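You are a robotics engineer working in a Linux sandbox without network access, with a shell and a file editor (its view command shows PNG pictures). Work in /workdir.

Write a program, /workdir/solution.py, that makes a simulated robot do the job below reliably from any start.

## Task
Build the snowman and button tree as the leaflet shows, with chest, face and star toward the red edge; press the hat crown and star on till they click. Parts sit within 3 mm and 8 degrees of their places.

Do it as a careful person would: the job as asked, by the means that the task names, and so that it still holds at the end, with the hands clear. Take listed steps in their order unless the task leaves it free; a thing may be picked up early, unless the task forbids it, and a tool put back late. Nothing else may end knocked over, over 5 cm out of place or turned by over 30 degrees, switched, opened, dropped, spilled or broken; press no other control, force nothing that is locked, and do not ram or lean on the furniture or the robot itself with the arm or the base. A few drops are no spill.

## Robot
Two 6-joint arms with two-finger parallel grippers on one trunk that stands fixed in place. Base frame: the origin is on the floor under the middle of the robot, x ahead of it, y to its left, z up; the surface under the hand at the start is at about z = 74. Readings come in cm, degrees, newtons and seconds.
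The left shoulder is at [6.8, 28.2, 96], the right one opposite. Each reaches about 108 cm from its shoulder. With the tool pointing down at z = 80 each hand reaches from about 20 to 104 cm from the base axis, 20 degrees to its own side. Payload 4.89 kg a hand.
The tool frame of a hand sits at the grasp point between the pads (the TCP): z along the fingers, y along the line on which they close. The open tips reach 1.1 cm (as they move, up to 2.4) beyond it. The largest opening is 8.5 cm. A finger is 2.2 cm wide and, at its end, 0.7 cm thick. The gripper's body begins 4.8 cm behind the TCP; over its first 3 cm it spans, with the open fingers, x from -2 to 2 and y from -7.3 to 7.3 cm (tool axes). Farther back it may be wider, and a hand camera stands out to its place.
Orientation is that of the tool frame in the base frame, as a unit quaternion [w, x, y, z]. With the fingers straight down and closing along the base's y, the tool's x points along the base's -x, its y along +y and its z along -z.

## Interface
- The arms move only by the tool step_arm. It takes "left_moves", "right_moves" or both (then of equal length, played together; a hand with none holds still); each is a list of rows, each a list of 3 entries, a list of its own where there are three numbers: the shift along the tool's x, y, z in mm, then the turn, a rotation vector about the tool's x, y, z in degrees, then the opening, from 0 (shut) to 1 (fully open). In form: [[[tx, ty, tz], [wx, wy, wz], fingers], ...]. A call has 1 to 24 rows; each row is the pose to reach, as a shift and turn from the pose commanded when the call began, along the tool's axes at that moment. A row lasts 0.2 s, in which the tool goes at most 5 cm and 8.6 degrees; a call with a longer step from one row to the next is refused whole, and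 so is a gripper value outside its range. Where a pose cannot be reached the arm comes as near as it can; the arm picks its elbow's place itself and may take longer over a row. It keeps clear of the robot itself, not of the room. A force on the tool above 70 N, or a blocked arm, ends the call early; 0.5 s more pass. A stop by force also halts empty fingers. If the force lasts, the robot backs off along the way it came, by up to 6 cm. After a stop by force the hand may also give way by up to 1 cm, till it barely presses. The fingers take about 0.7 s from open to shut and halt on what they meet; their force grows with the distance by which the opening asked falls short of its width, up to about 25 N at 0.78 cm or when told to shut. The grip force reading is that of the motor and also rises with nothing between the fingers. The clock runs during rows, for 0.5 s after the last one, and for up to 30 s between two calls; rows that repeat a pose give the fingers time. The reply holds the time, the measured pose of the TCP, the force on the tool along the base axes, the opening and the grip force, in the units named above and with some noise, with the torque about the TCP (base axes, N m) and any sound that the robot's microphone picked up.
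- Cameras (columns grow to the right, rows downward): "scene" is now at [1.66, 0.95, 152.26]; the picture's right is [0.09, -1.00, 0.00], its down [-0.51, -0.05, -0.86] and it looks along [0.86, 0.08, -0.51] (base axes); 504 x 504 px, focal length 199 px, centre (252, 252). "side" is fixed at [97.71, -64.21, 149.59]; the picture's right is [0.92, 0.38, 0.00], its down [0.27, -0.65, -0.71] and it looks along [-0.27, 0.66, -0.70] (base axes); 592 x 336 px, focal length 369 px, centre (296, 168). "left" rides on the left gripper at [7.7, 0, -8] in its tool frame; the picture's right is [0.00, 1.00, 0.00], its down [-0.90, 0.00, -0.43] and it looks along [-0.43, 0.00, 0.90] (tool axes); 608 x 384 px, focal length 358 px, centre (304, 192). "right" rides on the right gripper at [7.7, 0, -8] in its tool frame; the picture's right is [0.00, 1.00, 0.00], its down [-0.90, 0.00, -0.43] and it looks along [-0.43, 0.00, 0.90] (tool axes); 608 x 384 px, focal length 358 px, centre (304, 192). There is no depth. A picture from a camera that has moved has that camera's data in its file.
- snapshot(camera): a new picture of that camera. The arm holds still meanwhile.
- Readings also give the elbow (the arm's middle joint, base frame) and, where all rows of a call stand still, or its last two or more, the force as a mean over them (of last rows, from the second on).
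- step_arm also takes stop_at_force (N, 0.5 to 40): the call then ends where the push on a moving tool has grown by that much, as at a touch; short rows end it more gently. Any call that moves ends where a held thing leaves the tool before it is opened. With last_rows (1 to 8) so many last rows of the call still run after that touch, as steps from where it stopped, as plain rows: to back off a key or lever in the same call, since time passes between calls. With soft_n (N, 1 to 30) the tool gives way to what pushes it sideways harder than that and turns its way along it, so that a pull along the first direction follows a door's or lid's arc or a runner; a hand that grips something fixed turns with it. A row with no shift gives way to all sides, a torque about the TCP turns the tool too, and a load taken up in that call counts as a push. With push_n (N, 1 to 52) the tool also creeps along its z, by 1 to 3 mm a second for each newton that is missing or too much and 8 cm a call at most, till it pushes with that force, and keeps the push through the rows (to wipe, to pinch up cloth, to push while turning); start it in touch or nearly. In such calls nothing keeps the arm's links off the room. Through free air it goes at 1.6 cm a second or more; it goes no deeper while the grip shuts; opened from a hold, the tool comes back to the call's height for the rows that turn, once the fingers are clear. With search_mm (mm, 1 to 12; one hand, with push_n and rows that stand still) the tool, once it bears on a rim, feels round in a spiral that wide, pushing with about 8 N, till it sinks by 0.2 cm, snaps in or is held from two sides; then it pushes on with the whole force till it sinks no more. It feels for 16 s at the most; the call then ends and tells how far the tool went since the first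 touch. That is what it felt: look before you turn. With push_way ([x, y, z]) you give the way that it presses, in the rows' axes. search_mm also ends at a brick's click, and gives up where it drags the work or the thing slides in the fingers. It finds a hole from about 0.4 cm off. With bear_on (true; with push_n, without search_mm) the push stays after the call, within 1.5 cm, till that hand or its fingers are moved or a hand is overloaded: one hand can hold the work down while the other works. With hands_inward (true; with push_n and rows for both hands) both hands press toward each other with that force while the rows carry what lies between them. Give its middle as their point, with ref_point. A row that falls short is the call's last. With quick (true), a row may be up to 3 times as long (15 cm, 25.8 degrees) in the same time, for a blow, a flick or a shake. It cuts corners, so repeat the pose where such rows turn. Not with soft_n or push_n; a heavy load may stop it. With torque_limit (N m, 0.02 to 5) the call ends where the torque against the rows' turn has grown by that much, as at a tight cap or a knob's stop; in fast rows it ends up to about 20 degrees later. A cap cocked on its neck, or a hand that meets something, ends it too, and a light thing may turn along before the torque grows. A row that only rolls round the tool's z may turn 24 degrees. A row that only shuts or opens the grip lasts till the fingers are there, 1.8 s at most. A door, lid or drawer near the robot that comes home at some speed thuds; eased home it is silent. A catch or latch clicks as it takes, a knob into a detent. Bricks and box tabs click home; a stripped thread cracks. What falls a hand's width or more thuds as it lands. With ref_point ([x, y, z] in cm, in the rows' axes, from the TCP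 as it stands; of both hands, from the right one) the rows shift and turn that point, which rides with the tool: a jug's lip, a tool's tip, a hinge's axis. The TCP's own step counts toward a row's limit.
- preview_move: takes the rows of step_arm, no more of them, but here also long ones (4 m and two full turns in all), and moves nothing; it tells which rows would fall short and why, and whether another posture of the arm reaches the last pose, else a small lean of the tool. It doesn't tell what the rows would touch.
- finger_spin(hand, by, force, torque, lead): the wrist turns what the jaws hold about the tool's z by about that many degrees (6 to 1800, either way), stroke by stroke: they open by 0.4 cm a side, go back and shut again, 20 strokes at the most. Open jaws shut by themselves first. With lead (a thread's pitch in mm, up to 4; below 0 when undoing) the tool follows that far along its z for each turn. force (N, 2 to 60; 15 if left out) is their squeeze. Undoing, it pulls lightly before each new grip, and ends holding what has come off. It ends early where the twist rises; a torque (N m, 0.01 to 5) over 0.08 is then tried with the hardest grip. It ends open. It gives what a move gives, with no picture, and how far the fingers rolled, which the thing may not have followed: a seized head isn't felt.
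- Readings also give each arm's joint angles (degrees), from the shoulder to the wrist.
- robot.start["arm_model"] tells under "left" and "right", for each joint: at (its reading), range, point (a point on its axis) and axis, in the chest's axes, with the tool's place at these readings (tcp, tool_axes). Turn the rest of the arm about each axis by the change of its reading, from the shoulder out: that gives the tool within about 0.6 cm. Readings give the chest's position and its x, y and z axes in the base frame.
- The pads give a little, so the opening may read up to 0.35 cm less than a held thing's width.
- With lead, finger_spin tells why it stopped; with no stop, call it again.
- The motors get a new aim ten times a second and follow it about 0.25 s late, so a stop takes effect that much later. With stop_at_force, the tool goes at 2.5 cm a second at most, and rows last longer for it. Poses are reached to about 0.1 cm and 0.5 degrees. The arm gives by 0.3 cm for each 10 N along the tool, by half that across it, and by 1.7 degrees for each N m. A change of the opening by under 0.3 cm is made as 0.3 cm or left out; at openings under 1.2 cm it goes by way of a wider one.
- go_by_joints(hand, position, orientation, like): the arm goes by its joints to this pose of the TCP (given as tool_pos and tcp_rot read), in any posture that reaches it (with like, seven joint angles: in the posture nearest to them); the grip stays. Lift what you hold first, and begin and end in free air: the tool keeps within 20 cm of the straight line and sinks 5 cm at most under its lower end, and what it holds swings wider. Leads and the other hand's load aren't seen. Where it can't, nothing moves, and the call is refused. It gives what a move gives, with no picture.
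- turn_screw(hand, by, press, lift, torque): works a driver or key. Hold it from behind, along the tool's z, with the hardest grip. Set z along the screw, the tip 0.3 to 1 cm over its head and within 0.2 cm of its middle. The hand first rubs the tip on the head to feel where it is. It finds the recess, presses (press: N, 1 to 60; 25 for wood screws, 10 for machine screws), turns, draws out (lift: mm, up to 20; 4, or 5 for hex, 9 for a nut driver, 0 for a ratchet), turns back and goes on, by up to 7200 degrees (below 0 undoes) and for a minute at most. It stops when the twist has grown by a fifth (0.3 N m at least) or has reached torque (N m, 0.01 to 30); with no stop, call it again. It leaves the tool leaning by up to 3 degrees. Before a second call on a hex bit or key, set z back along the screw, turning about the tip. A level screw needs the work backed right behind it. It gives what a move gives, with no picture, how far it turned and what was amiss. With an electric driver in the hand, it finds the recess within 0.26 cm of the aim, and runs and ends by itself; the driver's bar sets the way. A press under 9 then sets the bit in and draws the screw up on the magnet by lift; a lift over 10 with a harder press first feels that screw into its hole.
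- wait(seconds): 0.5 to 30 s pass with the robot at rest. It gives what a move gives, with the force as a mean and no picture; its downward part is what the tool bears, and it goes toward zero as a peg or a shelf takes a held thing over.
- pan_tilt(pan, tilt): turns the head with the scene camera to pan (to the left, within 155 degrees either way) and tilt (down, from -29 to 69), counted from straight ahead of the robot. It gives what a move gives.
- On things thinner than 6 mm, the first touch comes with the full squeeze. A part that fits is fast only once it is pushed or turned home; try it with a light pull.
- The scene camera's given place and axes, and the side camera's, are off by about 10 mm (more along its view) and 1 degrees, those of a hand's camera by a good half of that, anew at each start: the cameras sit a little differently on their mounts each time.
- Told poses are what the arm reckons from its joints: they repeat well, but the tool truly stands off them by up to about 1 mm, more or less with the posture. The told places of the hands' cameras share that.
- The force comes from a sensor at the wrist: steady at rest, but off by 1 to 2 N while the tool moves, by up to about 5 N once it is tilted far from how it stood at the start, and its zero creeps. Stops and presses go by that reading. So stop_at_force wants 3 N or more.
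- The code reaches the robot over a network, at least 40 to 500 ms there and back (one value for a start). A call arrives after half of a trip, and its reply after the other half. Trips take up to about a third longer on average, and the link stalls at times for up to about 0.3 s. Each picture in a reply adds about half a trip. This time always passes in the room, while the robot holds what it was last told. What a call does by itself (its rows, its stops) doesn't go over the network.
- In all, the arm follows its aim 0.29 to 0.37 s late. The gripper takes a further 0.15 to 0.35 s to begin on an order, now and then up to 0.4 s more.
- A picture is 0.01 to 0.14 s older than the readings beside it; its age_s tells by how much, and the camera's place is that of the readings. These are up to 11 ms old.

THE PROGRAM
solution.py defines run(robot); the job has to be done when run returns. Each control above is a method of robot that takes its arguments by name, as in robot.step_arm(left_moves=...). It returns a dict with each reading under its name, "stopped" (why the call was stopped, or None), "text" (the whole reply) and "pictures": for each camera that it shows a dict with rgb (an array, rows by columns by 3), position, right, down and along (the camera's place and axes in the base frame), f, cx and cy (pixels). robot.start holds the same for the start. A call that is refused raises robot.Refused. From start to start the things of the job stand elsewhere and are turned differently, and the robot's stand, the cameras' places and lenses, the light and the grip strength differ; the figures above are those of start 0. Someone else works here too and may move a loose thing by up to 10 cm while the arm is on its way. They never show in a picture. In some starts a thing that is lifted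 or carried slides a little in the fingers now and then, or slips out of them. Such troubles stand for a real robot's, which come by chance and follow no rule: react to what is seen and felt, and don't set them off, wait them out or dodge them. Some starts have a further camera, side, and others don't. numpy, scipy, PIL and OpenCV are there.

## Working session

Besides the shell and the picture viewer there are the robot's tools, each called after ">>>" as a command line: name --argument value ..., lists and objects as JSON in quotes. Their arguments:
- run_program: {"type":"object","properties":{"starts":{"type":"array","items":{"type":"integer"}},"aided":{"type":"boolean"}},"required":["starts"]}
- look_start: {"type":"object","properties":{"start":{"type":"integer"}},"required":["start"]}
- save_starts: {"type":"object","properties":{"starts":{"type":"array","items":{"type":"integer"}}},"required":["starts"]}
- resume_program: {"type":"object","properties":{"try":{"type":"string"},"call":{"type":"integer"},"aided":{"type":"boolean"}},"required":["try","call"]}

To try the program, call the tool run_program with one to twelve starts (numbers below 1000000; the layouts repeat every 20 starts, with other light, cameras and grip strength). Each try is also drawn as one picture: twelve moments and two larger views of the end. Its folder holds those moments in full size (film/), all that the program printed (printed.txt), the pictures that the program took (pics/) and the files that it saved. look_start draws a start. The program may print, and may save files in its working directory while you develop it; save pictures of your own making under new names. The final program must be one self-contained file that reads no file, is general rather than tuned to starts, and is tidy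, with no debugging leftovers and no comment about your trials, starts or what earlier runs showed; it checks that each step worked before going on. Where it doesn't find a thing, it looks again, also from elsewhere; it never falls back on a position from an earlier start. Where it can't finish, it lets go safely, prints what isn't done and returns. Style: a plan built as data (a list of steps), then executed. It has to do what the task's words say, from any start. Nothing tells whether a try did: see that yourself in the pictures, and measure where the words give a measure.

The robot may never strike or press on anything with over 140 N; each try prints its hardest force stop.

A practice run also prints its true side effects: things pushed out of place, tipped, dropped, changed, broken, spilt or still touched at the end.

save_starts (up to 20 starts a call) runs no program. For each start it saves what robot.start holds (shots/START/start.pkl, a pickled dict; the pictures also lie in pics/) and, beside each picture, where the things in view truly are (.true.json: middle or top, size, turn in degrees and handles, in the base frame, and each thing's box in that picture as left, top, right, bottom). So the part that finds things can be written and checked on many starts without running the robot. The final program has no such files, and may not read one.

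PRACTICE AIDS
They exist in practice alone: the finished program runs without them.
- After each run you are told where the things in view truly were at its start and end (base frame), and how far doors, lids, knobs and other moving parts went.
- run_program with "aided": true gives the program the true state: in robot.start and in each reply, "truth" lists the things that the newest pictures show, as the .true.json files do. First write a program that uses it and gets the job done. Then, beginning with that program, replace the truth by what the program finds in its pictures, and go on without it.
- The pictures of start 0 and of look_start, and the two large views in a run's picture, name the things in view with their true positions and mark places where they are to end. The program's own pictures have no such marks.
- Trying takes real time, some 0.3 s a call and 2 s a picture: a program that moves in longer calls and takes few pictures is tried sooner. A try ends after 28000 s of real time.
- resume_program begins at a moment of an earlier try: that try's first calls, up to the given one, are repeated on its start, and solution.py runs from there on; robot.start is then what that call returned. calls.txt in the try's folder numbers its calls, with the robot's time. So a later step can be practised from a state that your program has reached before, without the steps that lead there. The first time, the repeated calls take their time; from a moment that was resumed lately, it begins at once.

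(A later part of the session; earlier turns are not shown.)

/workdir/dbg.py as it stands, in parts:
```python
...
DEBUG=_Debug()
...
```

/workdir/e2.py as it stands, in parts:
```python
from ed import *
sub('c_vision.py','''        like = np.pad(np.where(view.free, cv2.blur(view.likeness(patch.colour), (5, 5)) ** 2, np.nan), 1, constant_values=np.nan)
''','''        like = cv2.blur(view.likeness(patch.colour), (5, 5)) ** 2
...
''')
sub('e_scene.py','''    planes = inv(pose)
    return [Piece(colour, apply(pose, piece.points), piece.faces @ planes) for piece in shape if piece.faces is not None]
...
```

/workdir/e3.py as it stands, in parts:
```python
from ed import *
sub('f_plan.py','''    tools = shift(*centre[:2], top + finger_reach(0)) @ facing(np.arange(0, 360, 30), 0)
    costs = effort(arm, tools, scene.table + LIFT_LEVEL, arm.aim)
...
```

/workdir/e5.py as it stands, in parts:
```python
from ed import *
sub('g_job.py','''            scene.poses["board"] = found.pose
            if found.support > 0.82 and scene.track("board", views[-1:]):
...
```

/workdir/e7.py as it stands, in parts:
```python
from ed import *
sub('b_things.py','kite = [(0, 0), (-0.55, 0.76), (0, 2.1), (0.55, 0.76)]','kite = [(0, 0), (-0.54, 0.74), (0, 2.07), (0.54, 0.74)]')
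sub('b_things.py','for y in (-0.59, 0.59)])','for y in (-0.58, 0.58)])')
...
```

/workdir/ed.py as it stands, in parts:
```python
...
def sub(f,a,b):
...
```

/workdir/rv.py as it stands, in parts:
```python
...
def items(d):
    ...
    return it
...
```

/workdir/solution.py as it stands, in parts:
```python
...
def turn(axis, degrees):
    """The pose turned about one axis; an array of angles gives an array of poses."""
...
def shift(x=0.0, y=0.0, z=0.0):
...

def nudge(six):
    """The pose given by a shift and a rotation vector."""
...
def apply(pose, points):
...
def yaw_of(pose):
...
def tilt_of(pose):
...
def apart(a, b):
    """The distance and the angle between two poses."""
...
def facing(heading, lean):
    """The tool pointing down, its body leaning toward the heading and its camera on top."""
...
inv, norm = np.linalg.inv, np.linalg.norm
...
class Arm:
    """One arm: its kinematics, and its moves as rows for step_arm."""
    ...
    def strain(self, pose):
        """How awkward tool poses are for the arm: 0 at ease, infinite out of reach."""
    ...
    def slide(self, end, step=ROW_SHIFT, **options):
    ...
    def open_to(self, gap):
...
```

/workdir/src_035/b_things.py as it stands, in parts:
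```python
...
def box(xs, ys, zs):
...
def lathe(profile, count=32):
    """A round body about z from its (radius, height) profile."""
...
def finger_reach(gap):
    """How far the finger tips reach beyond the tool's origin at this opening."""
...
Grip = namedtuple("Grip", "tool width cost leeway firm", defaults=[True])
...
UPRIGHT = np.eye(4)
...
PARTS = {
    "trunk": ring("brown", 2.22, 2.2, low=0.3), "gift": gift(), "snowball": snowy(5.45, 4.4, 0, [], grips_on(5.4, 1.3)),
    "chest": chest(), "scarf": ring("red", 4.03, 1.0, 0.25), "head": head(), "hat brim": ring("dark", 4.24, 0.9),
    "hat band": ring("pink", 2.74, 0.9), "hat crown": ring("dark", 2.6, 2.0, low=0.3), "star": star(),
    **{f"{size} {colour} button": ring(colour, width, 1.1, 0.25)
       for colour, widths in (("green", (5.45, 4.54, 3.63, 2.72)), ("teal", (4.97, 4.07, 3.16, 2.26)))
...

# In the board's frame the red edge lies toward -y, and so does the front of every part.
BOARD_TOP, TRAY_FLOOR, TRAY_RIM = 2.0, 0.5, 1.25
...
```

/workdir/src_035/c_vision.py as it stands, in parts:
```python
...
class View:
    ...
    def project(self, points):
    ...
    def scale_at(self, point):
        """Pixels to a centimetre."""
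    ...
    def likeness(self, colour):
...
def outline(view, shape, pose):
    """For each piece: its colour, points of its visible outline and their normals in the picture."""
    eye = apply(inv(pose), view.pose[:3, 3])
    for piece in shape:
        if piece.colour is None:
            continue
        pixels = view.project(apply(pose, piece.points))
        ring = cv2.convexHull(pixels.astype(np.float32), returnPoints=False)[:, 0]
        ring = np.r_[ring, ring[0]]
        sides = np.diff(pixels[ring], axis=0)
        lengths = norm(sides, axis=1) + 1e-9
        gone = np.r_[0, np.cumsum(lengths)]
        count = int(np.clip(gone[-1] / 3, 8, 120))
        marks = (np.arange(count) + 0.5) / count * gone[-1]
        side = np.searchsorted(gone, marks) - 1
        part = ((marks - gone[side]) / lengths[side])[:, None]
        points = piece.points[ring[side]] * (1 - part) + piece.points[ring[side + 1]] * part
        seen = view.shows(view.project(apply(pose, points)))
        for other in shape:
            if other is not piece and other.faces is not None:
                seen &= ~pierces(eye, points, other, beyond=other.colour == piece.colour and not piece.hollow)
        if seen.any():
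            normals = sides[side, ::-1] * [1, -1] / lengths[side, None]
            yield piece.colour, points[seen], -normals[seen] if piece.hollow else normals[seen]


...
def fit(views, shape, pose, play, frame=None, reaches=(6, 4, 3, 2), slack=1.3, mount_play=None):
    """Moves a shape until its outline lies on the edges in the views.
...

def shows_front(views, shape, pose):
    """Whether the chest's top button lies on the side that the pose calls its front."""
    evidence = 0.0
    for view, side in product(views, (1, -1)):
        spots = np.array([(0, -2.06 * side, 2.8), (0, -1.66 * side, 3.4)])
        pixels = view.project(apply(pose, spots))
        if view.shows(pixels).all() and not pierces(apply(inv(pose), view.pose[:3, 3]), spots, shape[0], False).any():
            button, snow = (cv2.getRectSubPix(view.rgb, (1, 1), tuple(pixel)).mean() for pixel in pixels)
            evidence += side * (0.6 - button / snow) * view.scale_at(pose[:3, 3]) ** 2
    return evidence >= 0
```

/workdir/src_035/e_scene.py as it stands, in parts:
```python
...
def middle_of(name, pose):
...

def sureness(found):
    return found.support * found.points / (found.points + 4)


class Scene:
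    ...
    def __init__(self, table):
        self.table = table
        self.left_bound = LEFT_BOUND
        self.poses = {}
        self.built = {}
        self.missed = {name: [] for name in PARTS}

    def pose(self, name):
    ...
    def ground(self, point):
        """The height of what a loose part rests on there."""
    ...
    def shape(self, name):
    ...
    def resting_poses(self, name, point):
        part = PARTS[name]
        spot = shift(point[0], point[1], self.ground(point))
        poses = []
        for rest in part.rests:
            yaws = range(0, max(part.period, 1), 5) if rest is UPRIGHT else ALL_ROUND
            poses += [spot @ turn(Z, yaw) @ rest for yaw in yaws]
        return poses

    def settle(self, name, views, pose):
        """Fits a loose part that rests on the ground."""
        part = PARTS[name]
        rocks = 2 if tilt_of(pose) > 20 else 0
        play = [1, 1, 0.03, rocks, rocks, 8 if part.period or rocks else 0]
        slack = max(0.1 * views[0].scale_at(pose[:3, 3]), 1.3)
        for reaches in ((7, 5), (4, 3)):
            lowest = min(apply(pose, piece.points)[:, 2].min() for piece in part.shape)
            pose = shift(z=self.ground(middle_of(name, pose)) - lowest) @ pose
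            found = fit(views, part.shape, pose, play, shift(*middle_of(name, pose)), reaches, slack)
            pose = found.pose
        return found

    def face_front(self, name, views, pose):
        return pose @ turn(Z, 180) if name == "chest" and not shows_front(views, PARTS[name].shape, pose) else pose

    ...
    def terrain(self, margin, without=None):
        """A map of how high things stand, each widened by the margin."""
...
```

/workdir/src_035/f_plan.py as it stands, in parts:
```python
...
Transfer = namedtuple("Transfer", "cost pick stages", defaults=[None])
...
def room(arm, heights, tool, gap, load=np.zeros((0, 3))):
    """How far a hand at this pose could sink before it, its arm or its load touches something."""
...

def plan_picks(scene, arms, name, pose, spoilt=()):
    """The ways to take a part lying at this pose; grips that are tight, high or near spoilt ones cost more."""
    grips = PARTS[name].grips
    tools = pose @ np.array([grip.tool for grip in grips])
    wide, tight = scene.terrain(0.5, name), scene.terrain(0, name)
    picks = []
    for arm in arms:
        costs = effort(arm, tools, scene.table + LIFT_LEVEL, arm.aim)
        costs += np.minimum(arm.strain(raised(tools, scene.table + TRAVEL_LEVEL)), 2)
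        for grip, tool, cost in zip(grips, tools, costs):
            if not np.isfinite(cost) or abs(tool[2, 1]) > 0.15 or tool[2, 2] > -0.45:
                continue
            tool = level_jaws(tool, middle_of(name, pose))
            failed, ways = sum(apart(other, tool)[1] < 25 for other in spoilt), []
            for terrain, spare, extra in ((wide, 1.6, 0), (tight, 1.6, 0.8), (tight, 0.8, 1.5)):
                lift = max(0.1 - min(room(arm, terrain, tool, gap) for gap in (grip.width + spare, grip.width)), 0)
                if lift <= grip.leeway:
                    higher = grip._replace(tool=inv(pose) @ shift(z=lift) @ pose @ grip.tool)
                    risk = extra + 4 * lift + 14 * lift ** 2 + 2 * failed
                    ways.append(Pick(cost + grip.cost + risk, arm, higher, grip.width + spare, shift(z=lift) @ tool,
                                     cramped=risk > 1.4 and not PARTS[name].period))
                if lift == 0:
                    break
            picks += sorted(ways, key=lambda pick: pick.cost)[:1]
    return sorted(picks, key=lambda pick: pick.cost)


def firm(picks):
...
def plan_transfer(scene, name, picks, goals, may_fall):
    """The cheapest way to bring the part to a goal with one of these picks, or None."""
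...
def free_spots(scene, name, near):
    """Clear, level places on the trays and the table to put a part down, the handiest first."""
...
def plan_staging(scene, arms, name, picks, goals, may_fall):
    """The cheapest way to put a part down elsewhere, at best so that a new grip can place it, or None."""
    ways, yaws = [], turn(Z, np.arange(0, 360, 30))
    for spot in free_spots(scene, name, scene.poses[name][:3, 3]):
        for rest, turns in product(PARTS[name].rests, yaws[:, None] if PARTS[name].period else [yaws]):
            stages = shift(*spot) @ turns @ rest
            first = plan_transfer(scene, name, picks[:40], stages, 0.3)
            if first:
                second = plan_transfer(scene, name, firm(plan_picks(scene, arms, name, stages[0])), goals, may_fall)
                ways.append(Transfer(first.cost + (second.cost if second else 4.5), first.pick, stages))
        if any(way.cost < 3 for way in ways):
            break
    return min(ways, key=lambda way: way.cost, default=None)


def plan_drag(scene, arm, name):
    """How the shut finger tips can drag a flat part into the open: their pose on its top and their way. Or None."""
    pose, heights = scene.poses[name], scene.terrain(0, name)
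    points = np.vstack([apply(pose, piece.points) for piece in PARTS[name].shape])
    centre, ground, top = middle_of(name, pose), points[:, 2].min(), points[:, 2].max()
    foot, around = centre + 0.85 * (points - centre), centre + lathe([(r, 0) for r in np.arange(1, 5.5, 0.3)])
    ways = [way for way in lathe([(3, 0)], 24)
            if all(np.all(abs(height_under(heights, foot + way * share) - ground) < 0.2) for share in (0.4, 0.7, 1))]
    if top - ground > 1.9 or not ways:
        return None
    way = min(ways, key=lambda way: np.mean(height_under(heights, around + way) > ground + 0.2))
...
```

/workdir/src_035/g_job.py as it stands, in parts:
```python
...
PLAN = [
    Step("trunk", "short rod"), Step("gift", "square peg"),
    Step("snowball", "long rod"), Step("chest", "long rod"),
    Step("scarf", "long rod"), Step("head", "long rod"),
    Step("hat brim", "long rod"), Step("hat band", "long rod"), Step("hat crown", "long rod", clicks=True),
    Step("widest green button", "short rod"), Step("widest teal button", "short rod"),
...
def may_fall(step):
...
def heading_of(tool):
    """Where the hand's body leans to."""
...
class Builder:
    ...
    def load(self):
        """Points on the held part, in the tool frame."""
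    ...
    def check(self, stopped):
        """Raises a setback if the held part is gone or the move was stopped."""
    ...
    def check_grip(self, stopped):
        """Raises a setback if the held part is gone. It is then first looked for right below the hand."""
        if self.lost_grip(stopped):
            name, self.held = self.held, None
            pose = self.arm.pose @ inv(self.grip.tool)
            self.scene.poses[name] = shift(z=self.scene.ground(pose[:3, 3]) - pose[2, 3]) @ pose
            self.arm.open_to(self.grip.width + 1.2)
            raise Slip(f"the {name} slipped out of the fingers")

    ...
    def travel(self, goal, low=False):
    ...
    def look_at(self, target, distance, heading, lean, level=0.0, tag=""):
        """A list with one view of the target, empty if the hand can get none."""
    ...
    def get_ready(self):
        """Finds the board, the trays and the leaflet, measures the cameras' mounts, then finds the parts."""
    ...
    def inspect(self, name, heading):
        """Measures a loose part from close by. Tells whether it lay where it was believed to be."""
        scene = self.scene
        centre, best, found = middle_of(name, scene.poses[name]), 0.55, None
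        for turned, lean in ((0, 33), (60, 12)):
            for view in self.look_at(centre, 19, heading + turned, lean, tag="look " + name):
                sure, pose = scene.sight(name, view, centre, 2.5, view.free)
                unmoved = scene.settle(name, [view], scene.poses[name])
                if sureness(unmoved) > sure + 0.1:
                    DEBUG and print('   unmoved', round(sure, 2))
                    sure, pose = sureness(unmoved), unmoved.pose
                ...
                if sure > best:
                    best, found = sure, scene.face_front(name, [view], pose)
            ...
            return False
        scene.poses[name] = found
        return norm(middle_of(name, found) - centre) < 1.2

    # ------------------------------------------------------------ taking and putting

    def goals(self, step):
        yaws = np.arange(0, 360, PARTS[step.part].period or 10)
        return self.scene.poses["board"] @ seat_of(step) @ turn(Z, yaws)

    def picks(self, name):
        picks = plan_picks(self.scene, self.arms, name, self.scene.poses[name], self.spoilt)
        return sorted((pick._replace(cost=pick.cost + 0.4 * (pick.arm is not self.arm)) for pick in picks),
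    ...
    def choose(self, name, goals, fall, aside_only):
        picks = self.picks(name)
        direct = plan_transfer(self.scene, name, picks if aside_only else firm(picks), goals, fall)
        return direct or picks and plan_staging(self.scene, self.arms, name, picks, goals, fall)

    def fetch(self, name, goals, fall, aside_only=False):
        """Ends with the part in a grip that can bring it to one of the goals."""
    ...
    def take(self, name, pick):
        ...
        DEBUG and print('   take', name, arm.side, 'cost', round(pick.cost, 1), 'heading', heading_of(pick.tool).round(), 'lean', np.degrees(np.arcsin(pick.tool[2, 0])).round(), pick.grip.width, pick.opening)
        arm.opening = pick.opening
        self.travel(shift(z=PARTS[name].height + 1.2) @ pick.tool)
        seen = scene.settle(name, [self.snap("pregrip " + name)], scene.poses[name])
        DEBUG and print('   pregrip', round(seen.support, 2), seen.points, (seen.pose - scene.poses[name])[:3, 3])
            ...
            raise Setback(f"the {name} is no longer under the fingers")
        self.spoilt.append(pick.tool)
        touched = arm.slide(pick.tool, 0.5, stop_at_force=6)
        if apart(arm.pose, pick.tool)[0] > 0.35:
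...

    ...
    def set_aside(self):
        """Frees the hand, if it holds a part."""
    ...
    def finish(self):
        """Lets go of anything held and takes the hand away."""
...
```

View /workdir/v/a.png

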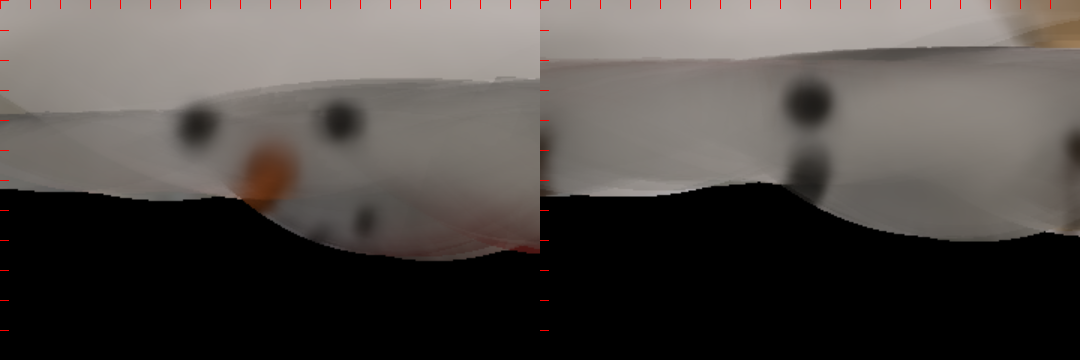

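```bash
cd /workdir && cat > /tmp/e4.py <<'E'
import sys;sys.path.insert(0,'/workdir')
from ed import *
sub('b_things.py','''# In the board's frame the red edge''','''# How a tall part may lie after a fall: its further rests, the turns about its middle that hardly change its
# outline, and the signs that tell those apart. Signs are points by colour; a pit is darker than its surroundings.
Fall = namedtuple("Fall", "rests twins signs")
END_FOR_END = turn(X, np.array([0, 180]))
ANY_FACE_UP = np.array([turn(Z, yaw) @ turn(X, tilt) for yaw in range(0, 360, 90) for tilt in (0, 90, 180)])


def lowest(shape, pose):
    return min(apply(pose, piece.points)[:, 2].min() for piece in shape)


def holes(*heights):
    return lathe([(0.25, z) for z in heights], 5)


def fall(name, twins, **signs):
    """Without twins, the part is a ball that may lie at any tilt."""
    part = PARTS[name]
    turns = [turn(X, 90) @ turn(Z, roll) for roll in range(0, part.period or 1, 90)] + [turn(X, 180)]
    centred = [turned @ shift(z=-part.height / 2) for turned in turns]
    rests = [shift(z=-lowest(part.shape[:1], pose)) @ pose for pose in centred]
    return Fall([rest for rest in rests if lowest(part.shape, rest) > -0.1], twins, signs)


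FALLS = {
    "trunk": fall("trunk", END_FOR_END),
    "hat crown": fall("hat crown", END_FOR_END, pit=holes(0)),
    "gift": fall("gift", ANY_FACE_UP, pit=holes(0), yellow=lathe([(1.32, 0.6), (1.32, 1.8), (0.7, 2.4)], 4)),
    "snowball": fall("snowball", None, pit=holes(0, 4.4)),
    "chest": fall("chest", None, twig=np.r_[box((-3, 3), [0], [2.6]), box((-3.8, 3.8), [0], [2.93])],
                  pit=np.r_[holes(0, 3.7), box([0], [-2.1], (0.93, 2.8)), [(0, -2.3, 1.87)]]),
    "head": fall("head", None, orange=box([0], (-2.1, -2.6), [1.45]),
                 pit=np.r_[holes(0, 3), box((-0.71, 0.71), [-1.6], (2.05, 2.13))]),
}

# In the board's frame the red edge''')
sub('c_vision.py','''def shows_front(''','''def rate_signs(view, signs, poses, centre):
    """For each pose of a part with its middle at the centre: how well the signs that face the camera show."""
    size = int(1.5 * view.scale_at(centre)) | 1
    pits = cv2.morphologyEx(np.log(view.rgb.mean(2) + 0.03), cv2.MORPH_BLACKHAT, np.ones((size, size), np.uint8))
    total = np.zeros(len(poses))
    for colour, points in signs.items():
        like = np.minimum(pits / 0.35, 1) if colour == "pit" else view.likeness(colour)
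        spots = apply(poses, points)
        outward, back = spots - centre, view.pose[:3, 3] - spots
        cosines = (outward * back).sum(2) / norm(outward, axis=2) / norm(back, axis=2)
        shown = cv2.remap(like * view.free, view.project(spots).astype(np.float32), None, cv2.INTER_LINEAR)
        total += (np.clip(3 * cosines, 0, 1) * (shown - 0.3)).sum(1)
    return total


def shows_front(''')
sub('e_scene.py','''def sureness(found):''','''def toppled(name, pose):
    return name in FALLS and tilt_of(pose) > 20


def sureness(found):''')
sub('e_scene.py','''        self.built = {}
''','''        self.built = {}
        self.fallen = set()
''')
sub('e_scene.py','''        for rest in part.rests:
''','''        for rest in part.rests + (FALLS[name].rests if name in self.fallen else []):
''')
sub('e_scene.py','''            lowest = min(apply(pose, piece.points)[:, 2].min() for piece in part.shape)
            pose = shift(z=self.ground(middle_of(name, pose)) - lowest) @ pose
''','''            pose = shift(z=self.ground(middle_of(name, pose)) - lowest(part.shape, pose)) @ pose
''')
sub('e_scene.py','''    def face_front(''','''    def attitude(self, name, views, pose):
        """How a fallen part lies, from views all round it and a pose that is right but for its twins."""
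        part, (_, twins, signs) = PARTS[name], FALLS[name]
        pose = fit(views, part.shape[:1], pose, [1, 1, 1, 0, 0, 0], reaches=(12, 8, 5, 3)).pose
        centre = middle_of(name, pose)
        if twins is None:
            rolls = range(0, part.period or 1, 9)
            yaw, tilt, roll = np.array(list(product(range(0, 360, 9), [0, *range(36, 145, 9), 180], rolls))).T
            turned = shift(*centre) @ turn(Z, yaw) @ turn(X, tilt) @ turn(Z, roll)
        else:
            turned = pose @ shift(z=part.height / 2) @ twins
        poses = turned @ shift(z=-part.height / 2)
        scores = sum(rate_signs(view, signs, poses, centre) for view in views) - tilt_of(poses) / 1000
        DEBUG and print('   attitude', name, tilt_of(poses[np.argmax(scores)]).round(), 'score', scores.max().round(1), 'other end', scores[poses[:, :3, 2] @ poses[np.argmax(scores), :3, 2] < -0.8].max(initial=-99).round(1))
        return self.settle(name, views, poses[np.argmax(scores)]).pose

    def face_front(''')
sub('f_plan.py','''def plan_picks(scene, arms, name, pose, spoilt=()):''','''def turning_grips(name, pose):
    """Grips for standing a toppled part up: about across its axis, on its narrow sides, clear of its trimmings."""
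    body, *trimmings = [piece.points for piece in PARTS[name].shape if piece.faces is not None]
    narrowest, grips = np.ptp(body[:, 0]), []
    along = yaw_of(pose if tilt_of(pose) > 160 else pose @ turn(Y, -90))
    for heading, lean in product(range(0, 360, 15), (-52, -42, -20, 0, 20, 42, 52)):
        tool = inv(pose) @ shift(*middle_of(name, pose)) @ facing(along + heading, lean)
        width = np.ptp(body @ tool[:3, 1])
        others = apply(inv(tool), np.vstack([np.zeros((0, 3)), *trimmings]))
        in_the_way = (abs(others[:, 0]) < 1.4) & (abs(others[:, 1]) > width / 2) & (others[:, 2] < width / 5 + 0.3)
        if width < narrowest + 0.15 and abs(tool[2, 1]) < 0.72 and not in_the_way.any():
            tool = tool @ shift(z=width / 5 - finger_reach(width))
            grips.append(Grip(tool, narrowest, abs(tool[2, 1]), width / 10, firm=False))
    return grips


def plan_picks(scene, arms, name, pose, spoilt=()):''')
sub('f_plan.py','''    grips = PARTS[name].grips
    tools = pose @ np.array([grip.tool for grip in grips])
''','''    grips = turning_grips(name, pose) if toppled(name, pose) else PARTS[name].grips
    tools = pose @ np.reshape([grip.tool for grip in grips], (-1, 4, 4))
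''')
sub('f_plan.py','''    ways, yaws = [], turn(Z, np.arange(0, 360, 30))
    for spot in free_spots(scene, name, scene.poses[name][:3, 3]):
        for rest, turns in product(PARTS[name].rests, yaws[:, None] if PARTS[name].period else [yaws]):
            stages = shift(*spot) @ turns @ rest
            first = plan_transfer(scene, name, picks[:40], stages, 0.3)
            if first:
                second = plan_transfer(scene, name, firm(plan_picks(scene, arms, name, stages[0])), goals, may_fall)
                ways.append(Transfer(first.cost + (second.cost if second else 4.5), first.pick, stages))
        if any(way.cost < 3 for way in ways):
            break
    return min(ways, key=lambda way: way.cost, default=None)
''','''    ways, yaws = [], turn(Z, np.arange(0, 360, 30))
    for spot in free_spots(scene, name, scene.poses[name][:3, 3]):
        for rest, turns in product(PARTS[name].rests, yaws[:, None] if PARTS[name].period else [yaws]):
            stages = shift(*spot) @ turns @ rest
            first = plan_transfer(scene, name, picks[:40], stages, 0.3)
            if first:
                second = plan_transfer(scene, name, firm(plan_picks(scene, arms, name, stages[0])), goals, may_fall)
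                ways.append(Transfer(first.cost + (second.cost if second else 4.5), first.pick, stages))
        if any(way.cost < 3 for way in ways):
            break
    return min(ways, key=lambda way: way.cost, default=None)


def plan_righting(scene, name, picks):
    """How to put a toppled part down on a free spot, as near to upright as one turn allows. Or None."""
    spots = free_spots(scene, name, scene.poses[name][:3, 3])
    for rest in [UPRIGHT] + FALLS[name].rests:
        stages = np.reshape([shift(*spot) @ turn(Z, np.arange(0, 360, 30)) @ rest for spot in spots], (-1, 4, 4))
        way = spots and plan_transfer(scene, name, picks, stages, 0.4)
        if way:
            return way._replace(stages=stages)
    return None
''')
sub('g_job.py','''        picks = self.picks(name)
        direct''','''        picks = self.picks(name)
        if toppled(name, self.scene.poses[name]):
            return plan_righting(self.scene, name, picks)
        direct''')
sub('g_job.py','''            self.arm.open_to(self.grip.width + 1.2)
            raise Slip''','''            self.scene.fallen |= {name} & set(FALLS)
            self.arm.open_to(self.grip.width + 1.2)
            raise Slip''')
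sub('g_job.py','''        scene.poses[name] = found
        return norm(middle_of(name, found) - centre) < 1.2
''','''        scene.poses[name] = found
        return norm(middle_of(name, found) - centre) < 1.2

    def examine(self, name, heading):
        """Looks at a fallen part from all round, to see how it lies."""
        pose = self.scene.poses[name]
        views = [view for turned in (0, 90, 180, 270)
                 for view in self.look_at(middle_of(name, pose), 20, heading + turned, -15, tag="round " + name)]
        if views:
            self.scene.poses[name] = self.scene.attitude(name, views, pose)
''')
sub('g_job.py','''                continue
            way = self.choose(name, goals, fall, aside_only)
''','''                continue
            if name in scene.fallen:
                self.examine(name, heading_of(self.arm.aim))
            way = self.choose(name, goals, fall, aside_only)
''')
sub('g_job.py','''        arm.opening = pick.opening
        self.travel(shift(z=PARTS''','''        arm.opening = pick.opening
        self.spoilt.append(pick.tool)
        self.travel(shift(z=PARTS''')
sub('g_job.py','''        self.spoilt.append(pick.tool)
        touched =''','''        touched =''')
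E
python /tmp/e4.py
cat > x_drop.py <<'E'

def run(robot):
    b=Builder(robot);b.get_ready();rng=np.random.default_rng(int(abs(b.scene.poses['board'][0,3])*1000));s=b.scene;t0=time.time()
    for name in rng.permutation(list(FALLS)):
        name=str(name);step=[x for x in PLAN if x.part==name][0]
        if time.time()-t0>LIMIT: break
        print(name, DEBUG.t)
        try:
            b.spoilt,b.patience=[],8;b.fetch(name,b.goals(step),may_fall(step));a=b.arm
            a.slide(shift(z=rng.uniform(3,7))@a.aim);P=a.aim;c=apply(P,(0,0,1))
            T=[shift(*c)@nudge(np.r_[0,0,0,P[:3,k]*g])@shift(*-c)@P for k,g in((1,rng.uniform(-70,-30)),(1,-45),(0,35),(0,-35))]
            T=[t for t in T[rng.integers(3):] if np.isfinite(a.strain(t)) and room(a,s.terrain(.5),t,8,b.load())>.3]
            if T: a.slide(T[0])
            a.open_to(b.grip.width+1.5);a.open_to(0)
            try: b.check(None)
            except Slip: pass
            b.spoilt,b.patience=[],9
            while True:
                try: b.fetch(name,b.goals(step),may_fall(step));break
                except Setback as e: print('   setback',e);b.set_aside()
            b.set_aside();b.inspect(name,heading_of(b.arm.aim));b.look_at(middle_of(name,s.poses[name]),20,heading_of(b.arm.aim),-10,tag='end '+name)
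            print(f'OK {name} {9-b.patience}')
        except (Impasse,KeyError) as e:
            print(f'LOST {name} {e}');b.set_aside()
    b.finish()
LIMIT=780
E
cat src/*.py x_drop.py dbg.py > solution.py
cat > q11.py <<'E'
from rv import *
L=load('035_start1200',lambda d:d['tag']=='look trunk');d=L[0];s=d['scene'];arms=[Arm(fr,'right'),Arm(fr,'left')]
for name in FALLS:
    h=PARTS[name].height;c=middle_of(name,s.poses[name]);P0=s.poses[name]
    for tilt,roll in ((90,0),(180,0))+(((45,0),(135,40),(90,40),(50,90)) if FALLS[name].twins is None else ()):
        p=shift(*c)@turn(Z,25)@turn(X,tilt)@turn(Z,roll)@shift(z=-h/2);p=shift(z=74.5-lowest(PARTS[name].shape,p))@p;s.poses[name]=p;t=time.time()
        pk=plan_picks(s,arms,name,p);w=plan_righting(s,name,pk)
        print(name,tilt,roll,len(turning_grips(name,p)),len(pk),w and (round(w.cost,1),tilt_of(w.stages[0]).round()),round(time.time()-t,1))
    s.poses[name]=P0
E
python q11.py
```

```text
trunk 90 0 14 21 (np.float64(0.7), np.float64(0.0)) 0.3
trunk 180 0 168 193 (np.float64(0.7), np.float64(90.0)) 1.6
hat crown 90 0 14 12 (np.float64(2.1), np.float64(0.0)) 0.4
hat crown 180 0 168 111 (np.float64(2.9), np.float64(90.0)) 2.1
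gift 90 0 14 2 (np.float64(0.4), np.float64(90.0)) 0.2
gift 180 0 28 2 (np.float64(0.4), np.float64(180.0)) 0.3
snowball 90 0 98 60 (np.float64(1.0), np.float64(0.0)) 0.8
snowball 180 0 168 108 (np.float64(0.7), np.float64(90.0)) 1.1
snowball 45 0 168 112 (np.float64(0.5), np.float64(0.0)) 0.9
snowball 135 40 168 112 (np.float64(0.8), np.float64(90.0)) 1.6
snowball 90 40 98 60 (np.float64(1.0), np.float64(0.0)) 0.7
snowball 50 90 126 82 (np.float64(0.5), np.float64(0.0)) 0.7
chest 90 0 24 10 (np.float64(0.9), np.float64(90.0)) 0.3
chest 180 0 142 51 (np.float64(1.0), np.float64(90.0)) 0.7
chest 45 0 86 44 (np.float64(1.5), np.float64(90.0)) 3.4
chest 135 40 114 52 (np.float64(1.1), np.float64(90.0)) 1.6
chest 90 40 56 22 (np.float64(2.2), np.float64(0.0)) 0.6
chest 50 90 126 51 (np.float64(0.6), np.float64(0.0)) 0.7
head 90 0 98 133 (np.float64(0.6), np.float64(0.0)) 0.9
head 180 0 110 149 (np.float64(4.9), np.float64(90.0)) 1.2
head 45 0 168 211 (np.float64(0.4), np.float64(0.0)) 0.8
head 135 40 168 207 (np.float64(1.0), np.float64(90.0)) 2.9
head 90 40 98 133 (np.float64(0.6), np.float64(0.0)) 0.8
head 50 90 74 97 (np.float64(1.1), np.float64(0.0)) 1.7
```

```bash
cd /workdir && ls && wc -l src/*.py && cat mk.sh final.py x_drop.py
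```

```text
c0.npy
cal0.py
cal1.py
clean.py
dbg.py
dbg_long.py
dev.py
e1.py
e2.py
e3.py
e4.py
e5.py
e6.py
e7.py
e8.py
ed.py
ev.py
ex.py
final.py
ih.py
lg.py
lib0.py
m1.py
m2.py
m3.py
m4.py
m5.py
m6.py
mk.sh
mkexp.py
mont.py
off.py
pics
q1.py
q10.py
q11.py
q2.py
q3.py
q4.py
q5.py
q6.py
q7.py
q8.py
q9.py
rp.py
runs
rv.py
shots
sol_027.py
sol_035.py
solution.py
src
src_035
st.py
start0
t10.py
t11.py
t12.py
t13.py
t14.py
t15.py
t16.py
t17.py
t18.py
t19.py
t2.py
t20.py
t21.py
t22.py
t23.py
t24.py
t25.py
t26.py
t27.py
t28.py
t29.py
t3.py
t30.py
t31.py
t32.py
t33.py
t34.py
t35.py
t36.py
t37.py
t38.py
t39.py
t4.py
t40.py
t41.py
t42.py
t43.py
t44.py
t45.py
t46.py
t47.py
t48.py
t49.py
t5.py
t50.py
t6.py
t7.py
t8.py
t9.py
t_cal.py
t_ik.py
v
x1.py
x_board.py
x_drag.py
x_drop.py
x_pinch.py
x_prev.py
x_star.py
   77 src/a_geo.py
  244 src/b_things.py
  294 src/c_vision.py
  124 src/d_arm.py
  220 src/e_scene.py
  249 src/f_plan.py
  608 src/g_job.py
 1816 total
cd /workdir; cat src/*.py dbg.py > solution.py; python -c "import ast;ast.parse(open('solution.py').read())"
import glob,re,ast,sys
s=''.join(open(f).read() for f in sorted(glob.glob('/workdir/src/*.py')))
s=''.join(l for l in s.splitlines(True) if not l.strip().startswith('DEBUG and'))
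for a,b in [('''    def snap(self, tag=""):
        view = View(self.robot.snapshot(camera=self.arm.side)["pictures"][self.arm.side], self.arm)
        return view
''','''    def snap(self):
        return View(self.robot.snapshot(camera=self.arm.side)["pictures"][self.arm.side], self.arm)
'''),(', tag=""):','):'),('self.snap(tag)','self.snap()'),(', level, "survey")',', level)'),(' + 21, "board")',' + 21)'),
 (', tag="look " + name)',')'),('TRAVEL_LEVEL, "reboard")','TRAVEL_LEVEL)')]:
    assert s.count(a)==1,a
    s=s.replace(a,b)
s,n=re.subn(r'self\.snap\("\w+ " \+ [\w.]+\)','self.snap()',s)
s,m=re.subn(r',\s+"after " \+ name\)',')',s)
assert m==1 and 'DEBUG' not in s and not re.search(r'\btag\b',s)
ast.parse(s)
open(sys.argv[1] if len(sys.argv)>1 else '/workdir/solution.py','w').write(s)
print(len(s.splitlines()),'lines;',[(k+1,len(l)) for k,l in enumerate(s.splitlines()) if len(l)>120])

def run(robot):
    b=Builder(robot);b.get_ready();rng=np.random.default_rng(int(abs(b.scene.poses['board'][0,3])*1000));s=b.scene;t0=time.time()
    for name in rng.permutation(list(FALLS)):
        name=str(name);step=[x for x in PLAN if x.part==name][0]
        if time.time()-t0>LIMIT: break
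        print(name, DEBUG.t)
        try:
            b.spoilt,b.patience=[],8;b.fetch(name,b.goals(step),may_fall(step));a=b.arm
            a.slide(shift(z=rng.uniform(3,7))@a.aim);P=a.aim;c=apply(P,(0,0,1))
            T=[shift(*c)@nudge(np.r_[0,0,0,P[:3,k]*g])@shift(*-c)@P for k,g in((1,rng.uniform(-70,-30)),(1,-45),(0,35),(0,-35))]
            T=[t for t in T[rng.integers(3):] if np.isfinite(a.strain(t)) and room(a,s.terrain(.5),t,8,b.load())>.3]
            if T: a.slide(T[0])
            a.open_to(b.grip.width+1.5);a.open_to(0)
            try: b.check(None)
            except Slip: pass
            b.spoilt,b.patience=[],9
            while True:
                try: b.fetch(name,b.goals(step),may_fall(step));break
                except Setback as e: print('   setback',e);b.set_aside()
            b.set_aside();b.inspect(name,heading_of(b.arm.aim));b.look_at(middle_of(name,s.poses[name]),20,heading_of(b.arm.aim),-10,tag='end '+name)
            print(f'OK {name} {9-b.patience}')
        except (Impasse,KeyError) as e:
            print(f'LOST {name} {e}');b.set_aside()
    b.finish()
LIMIT=780
```

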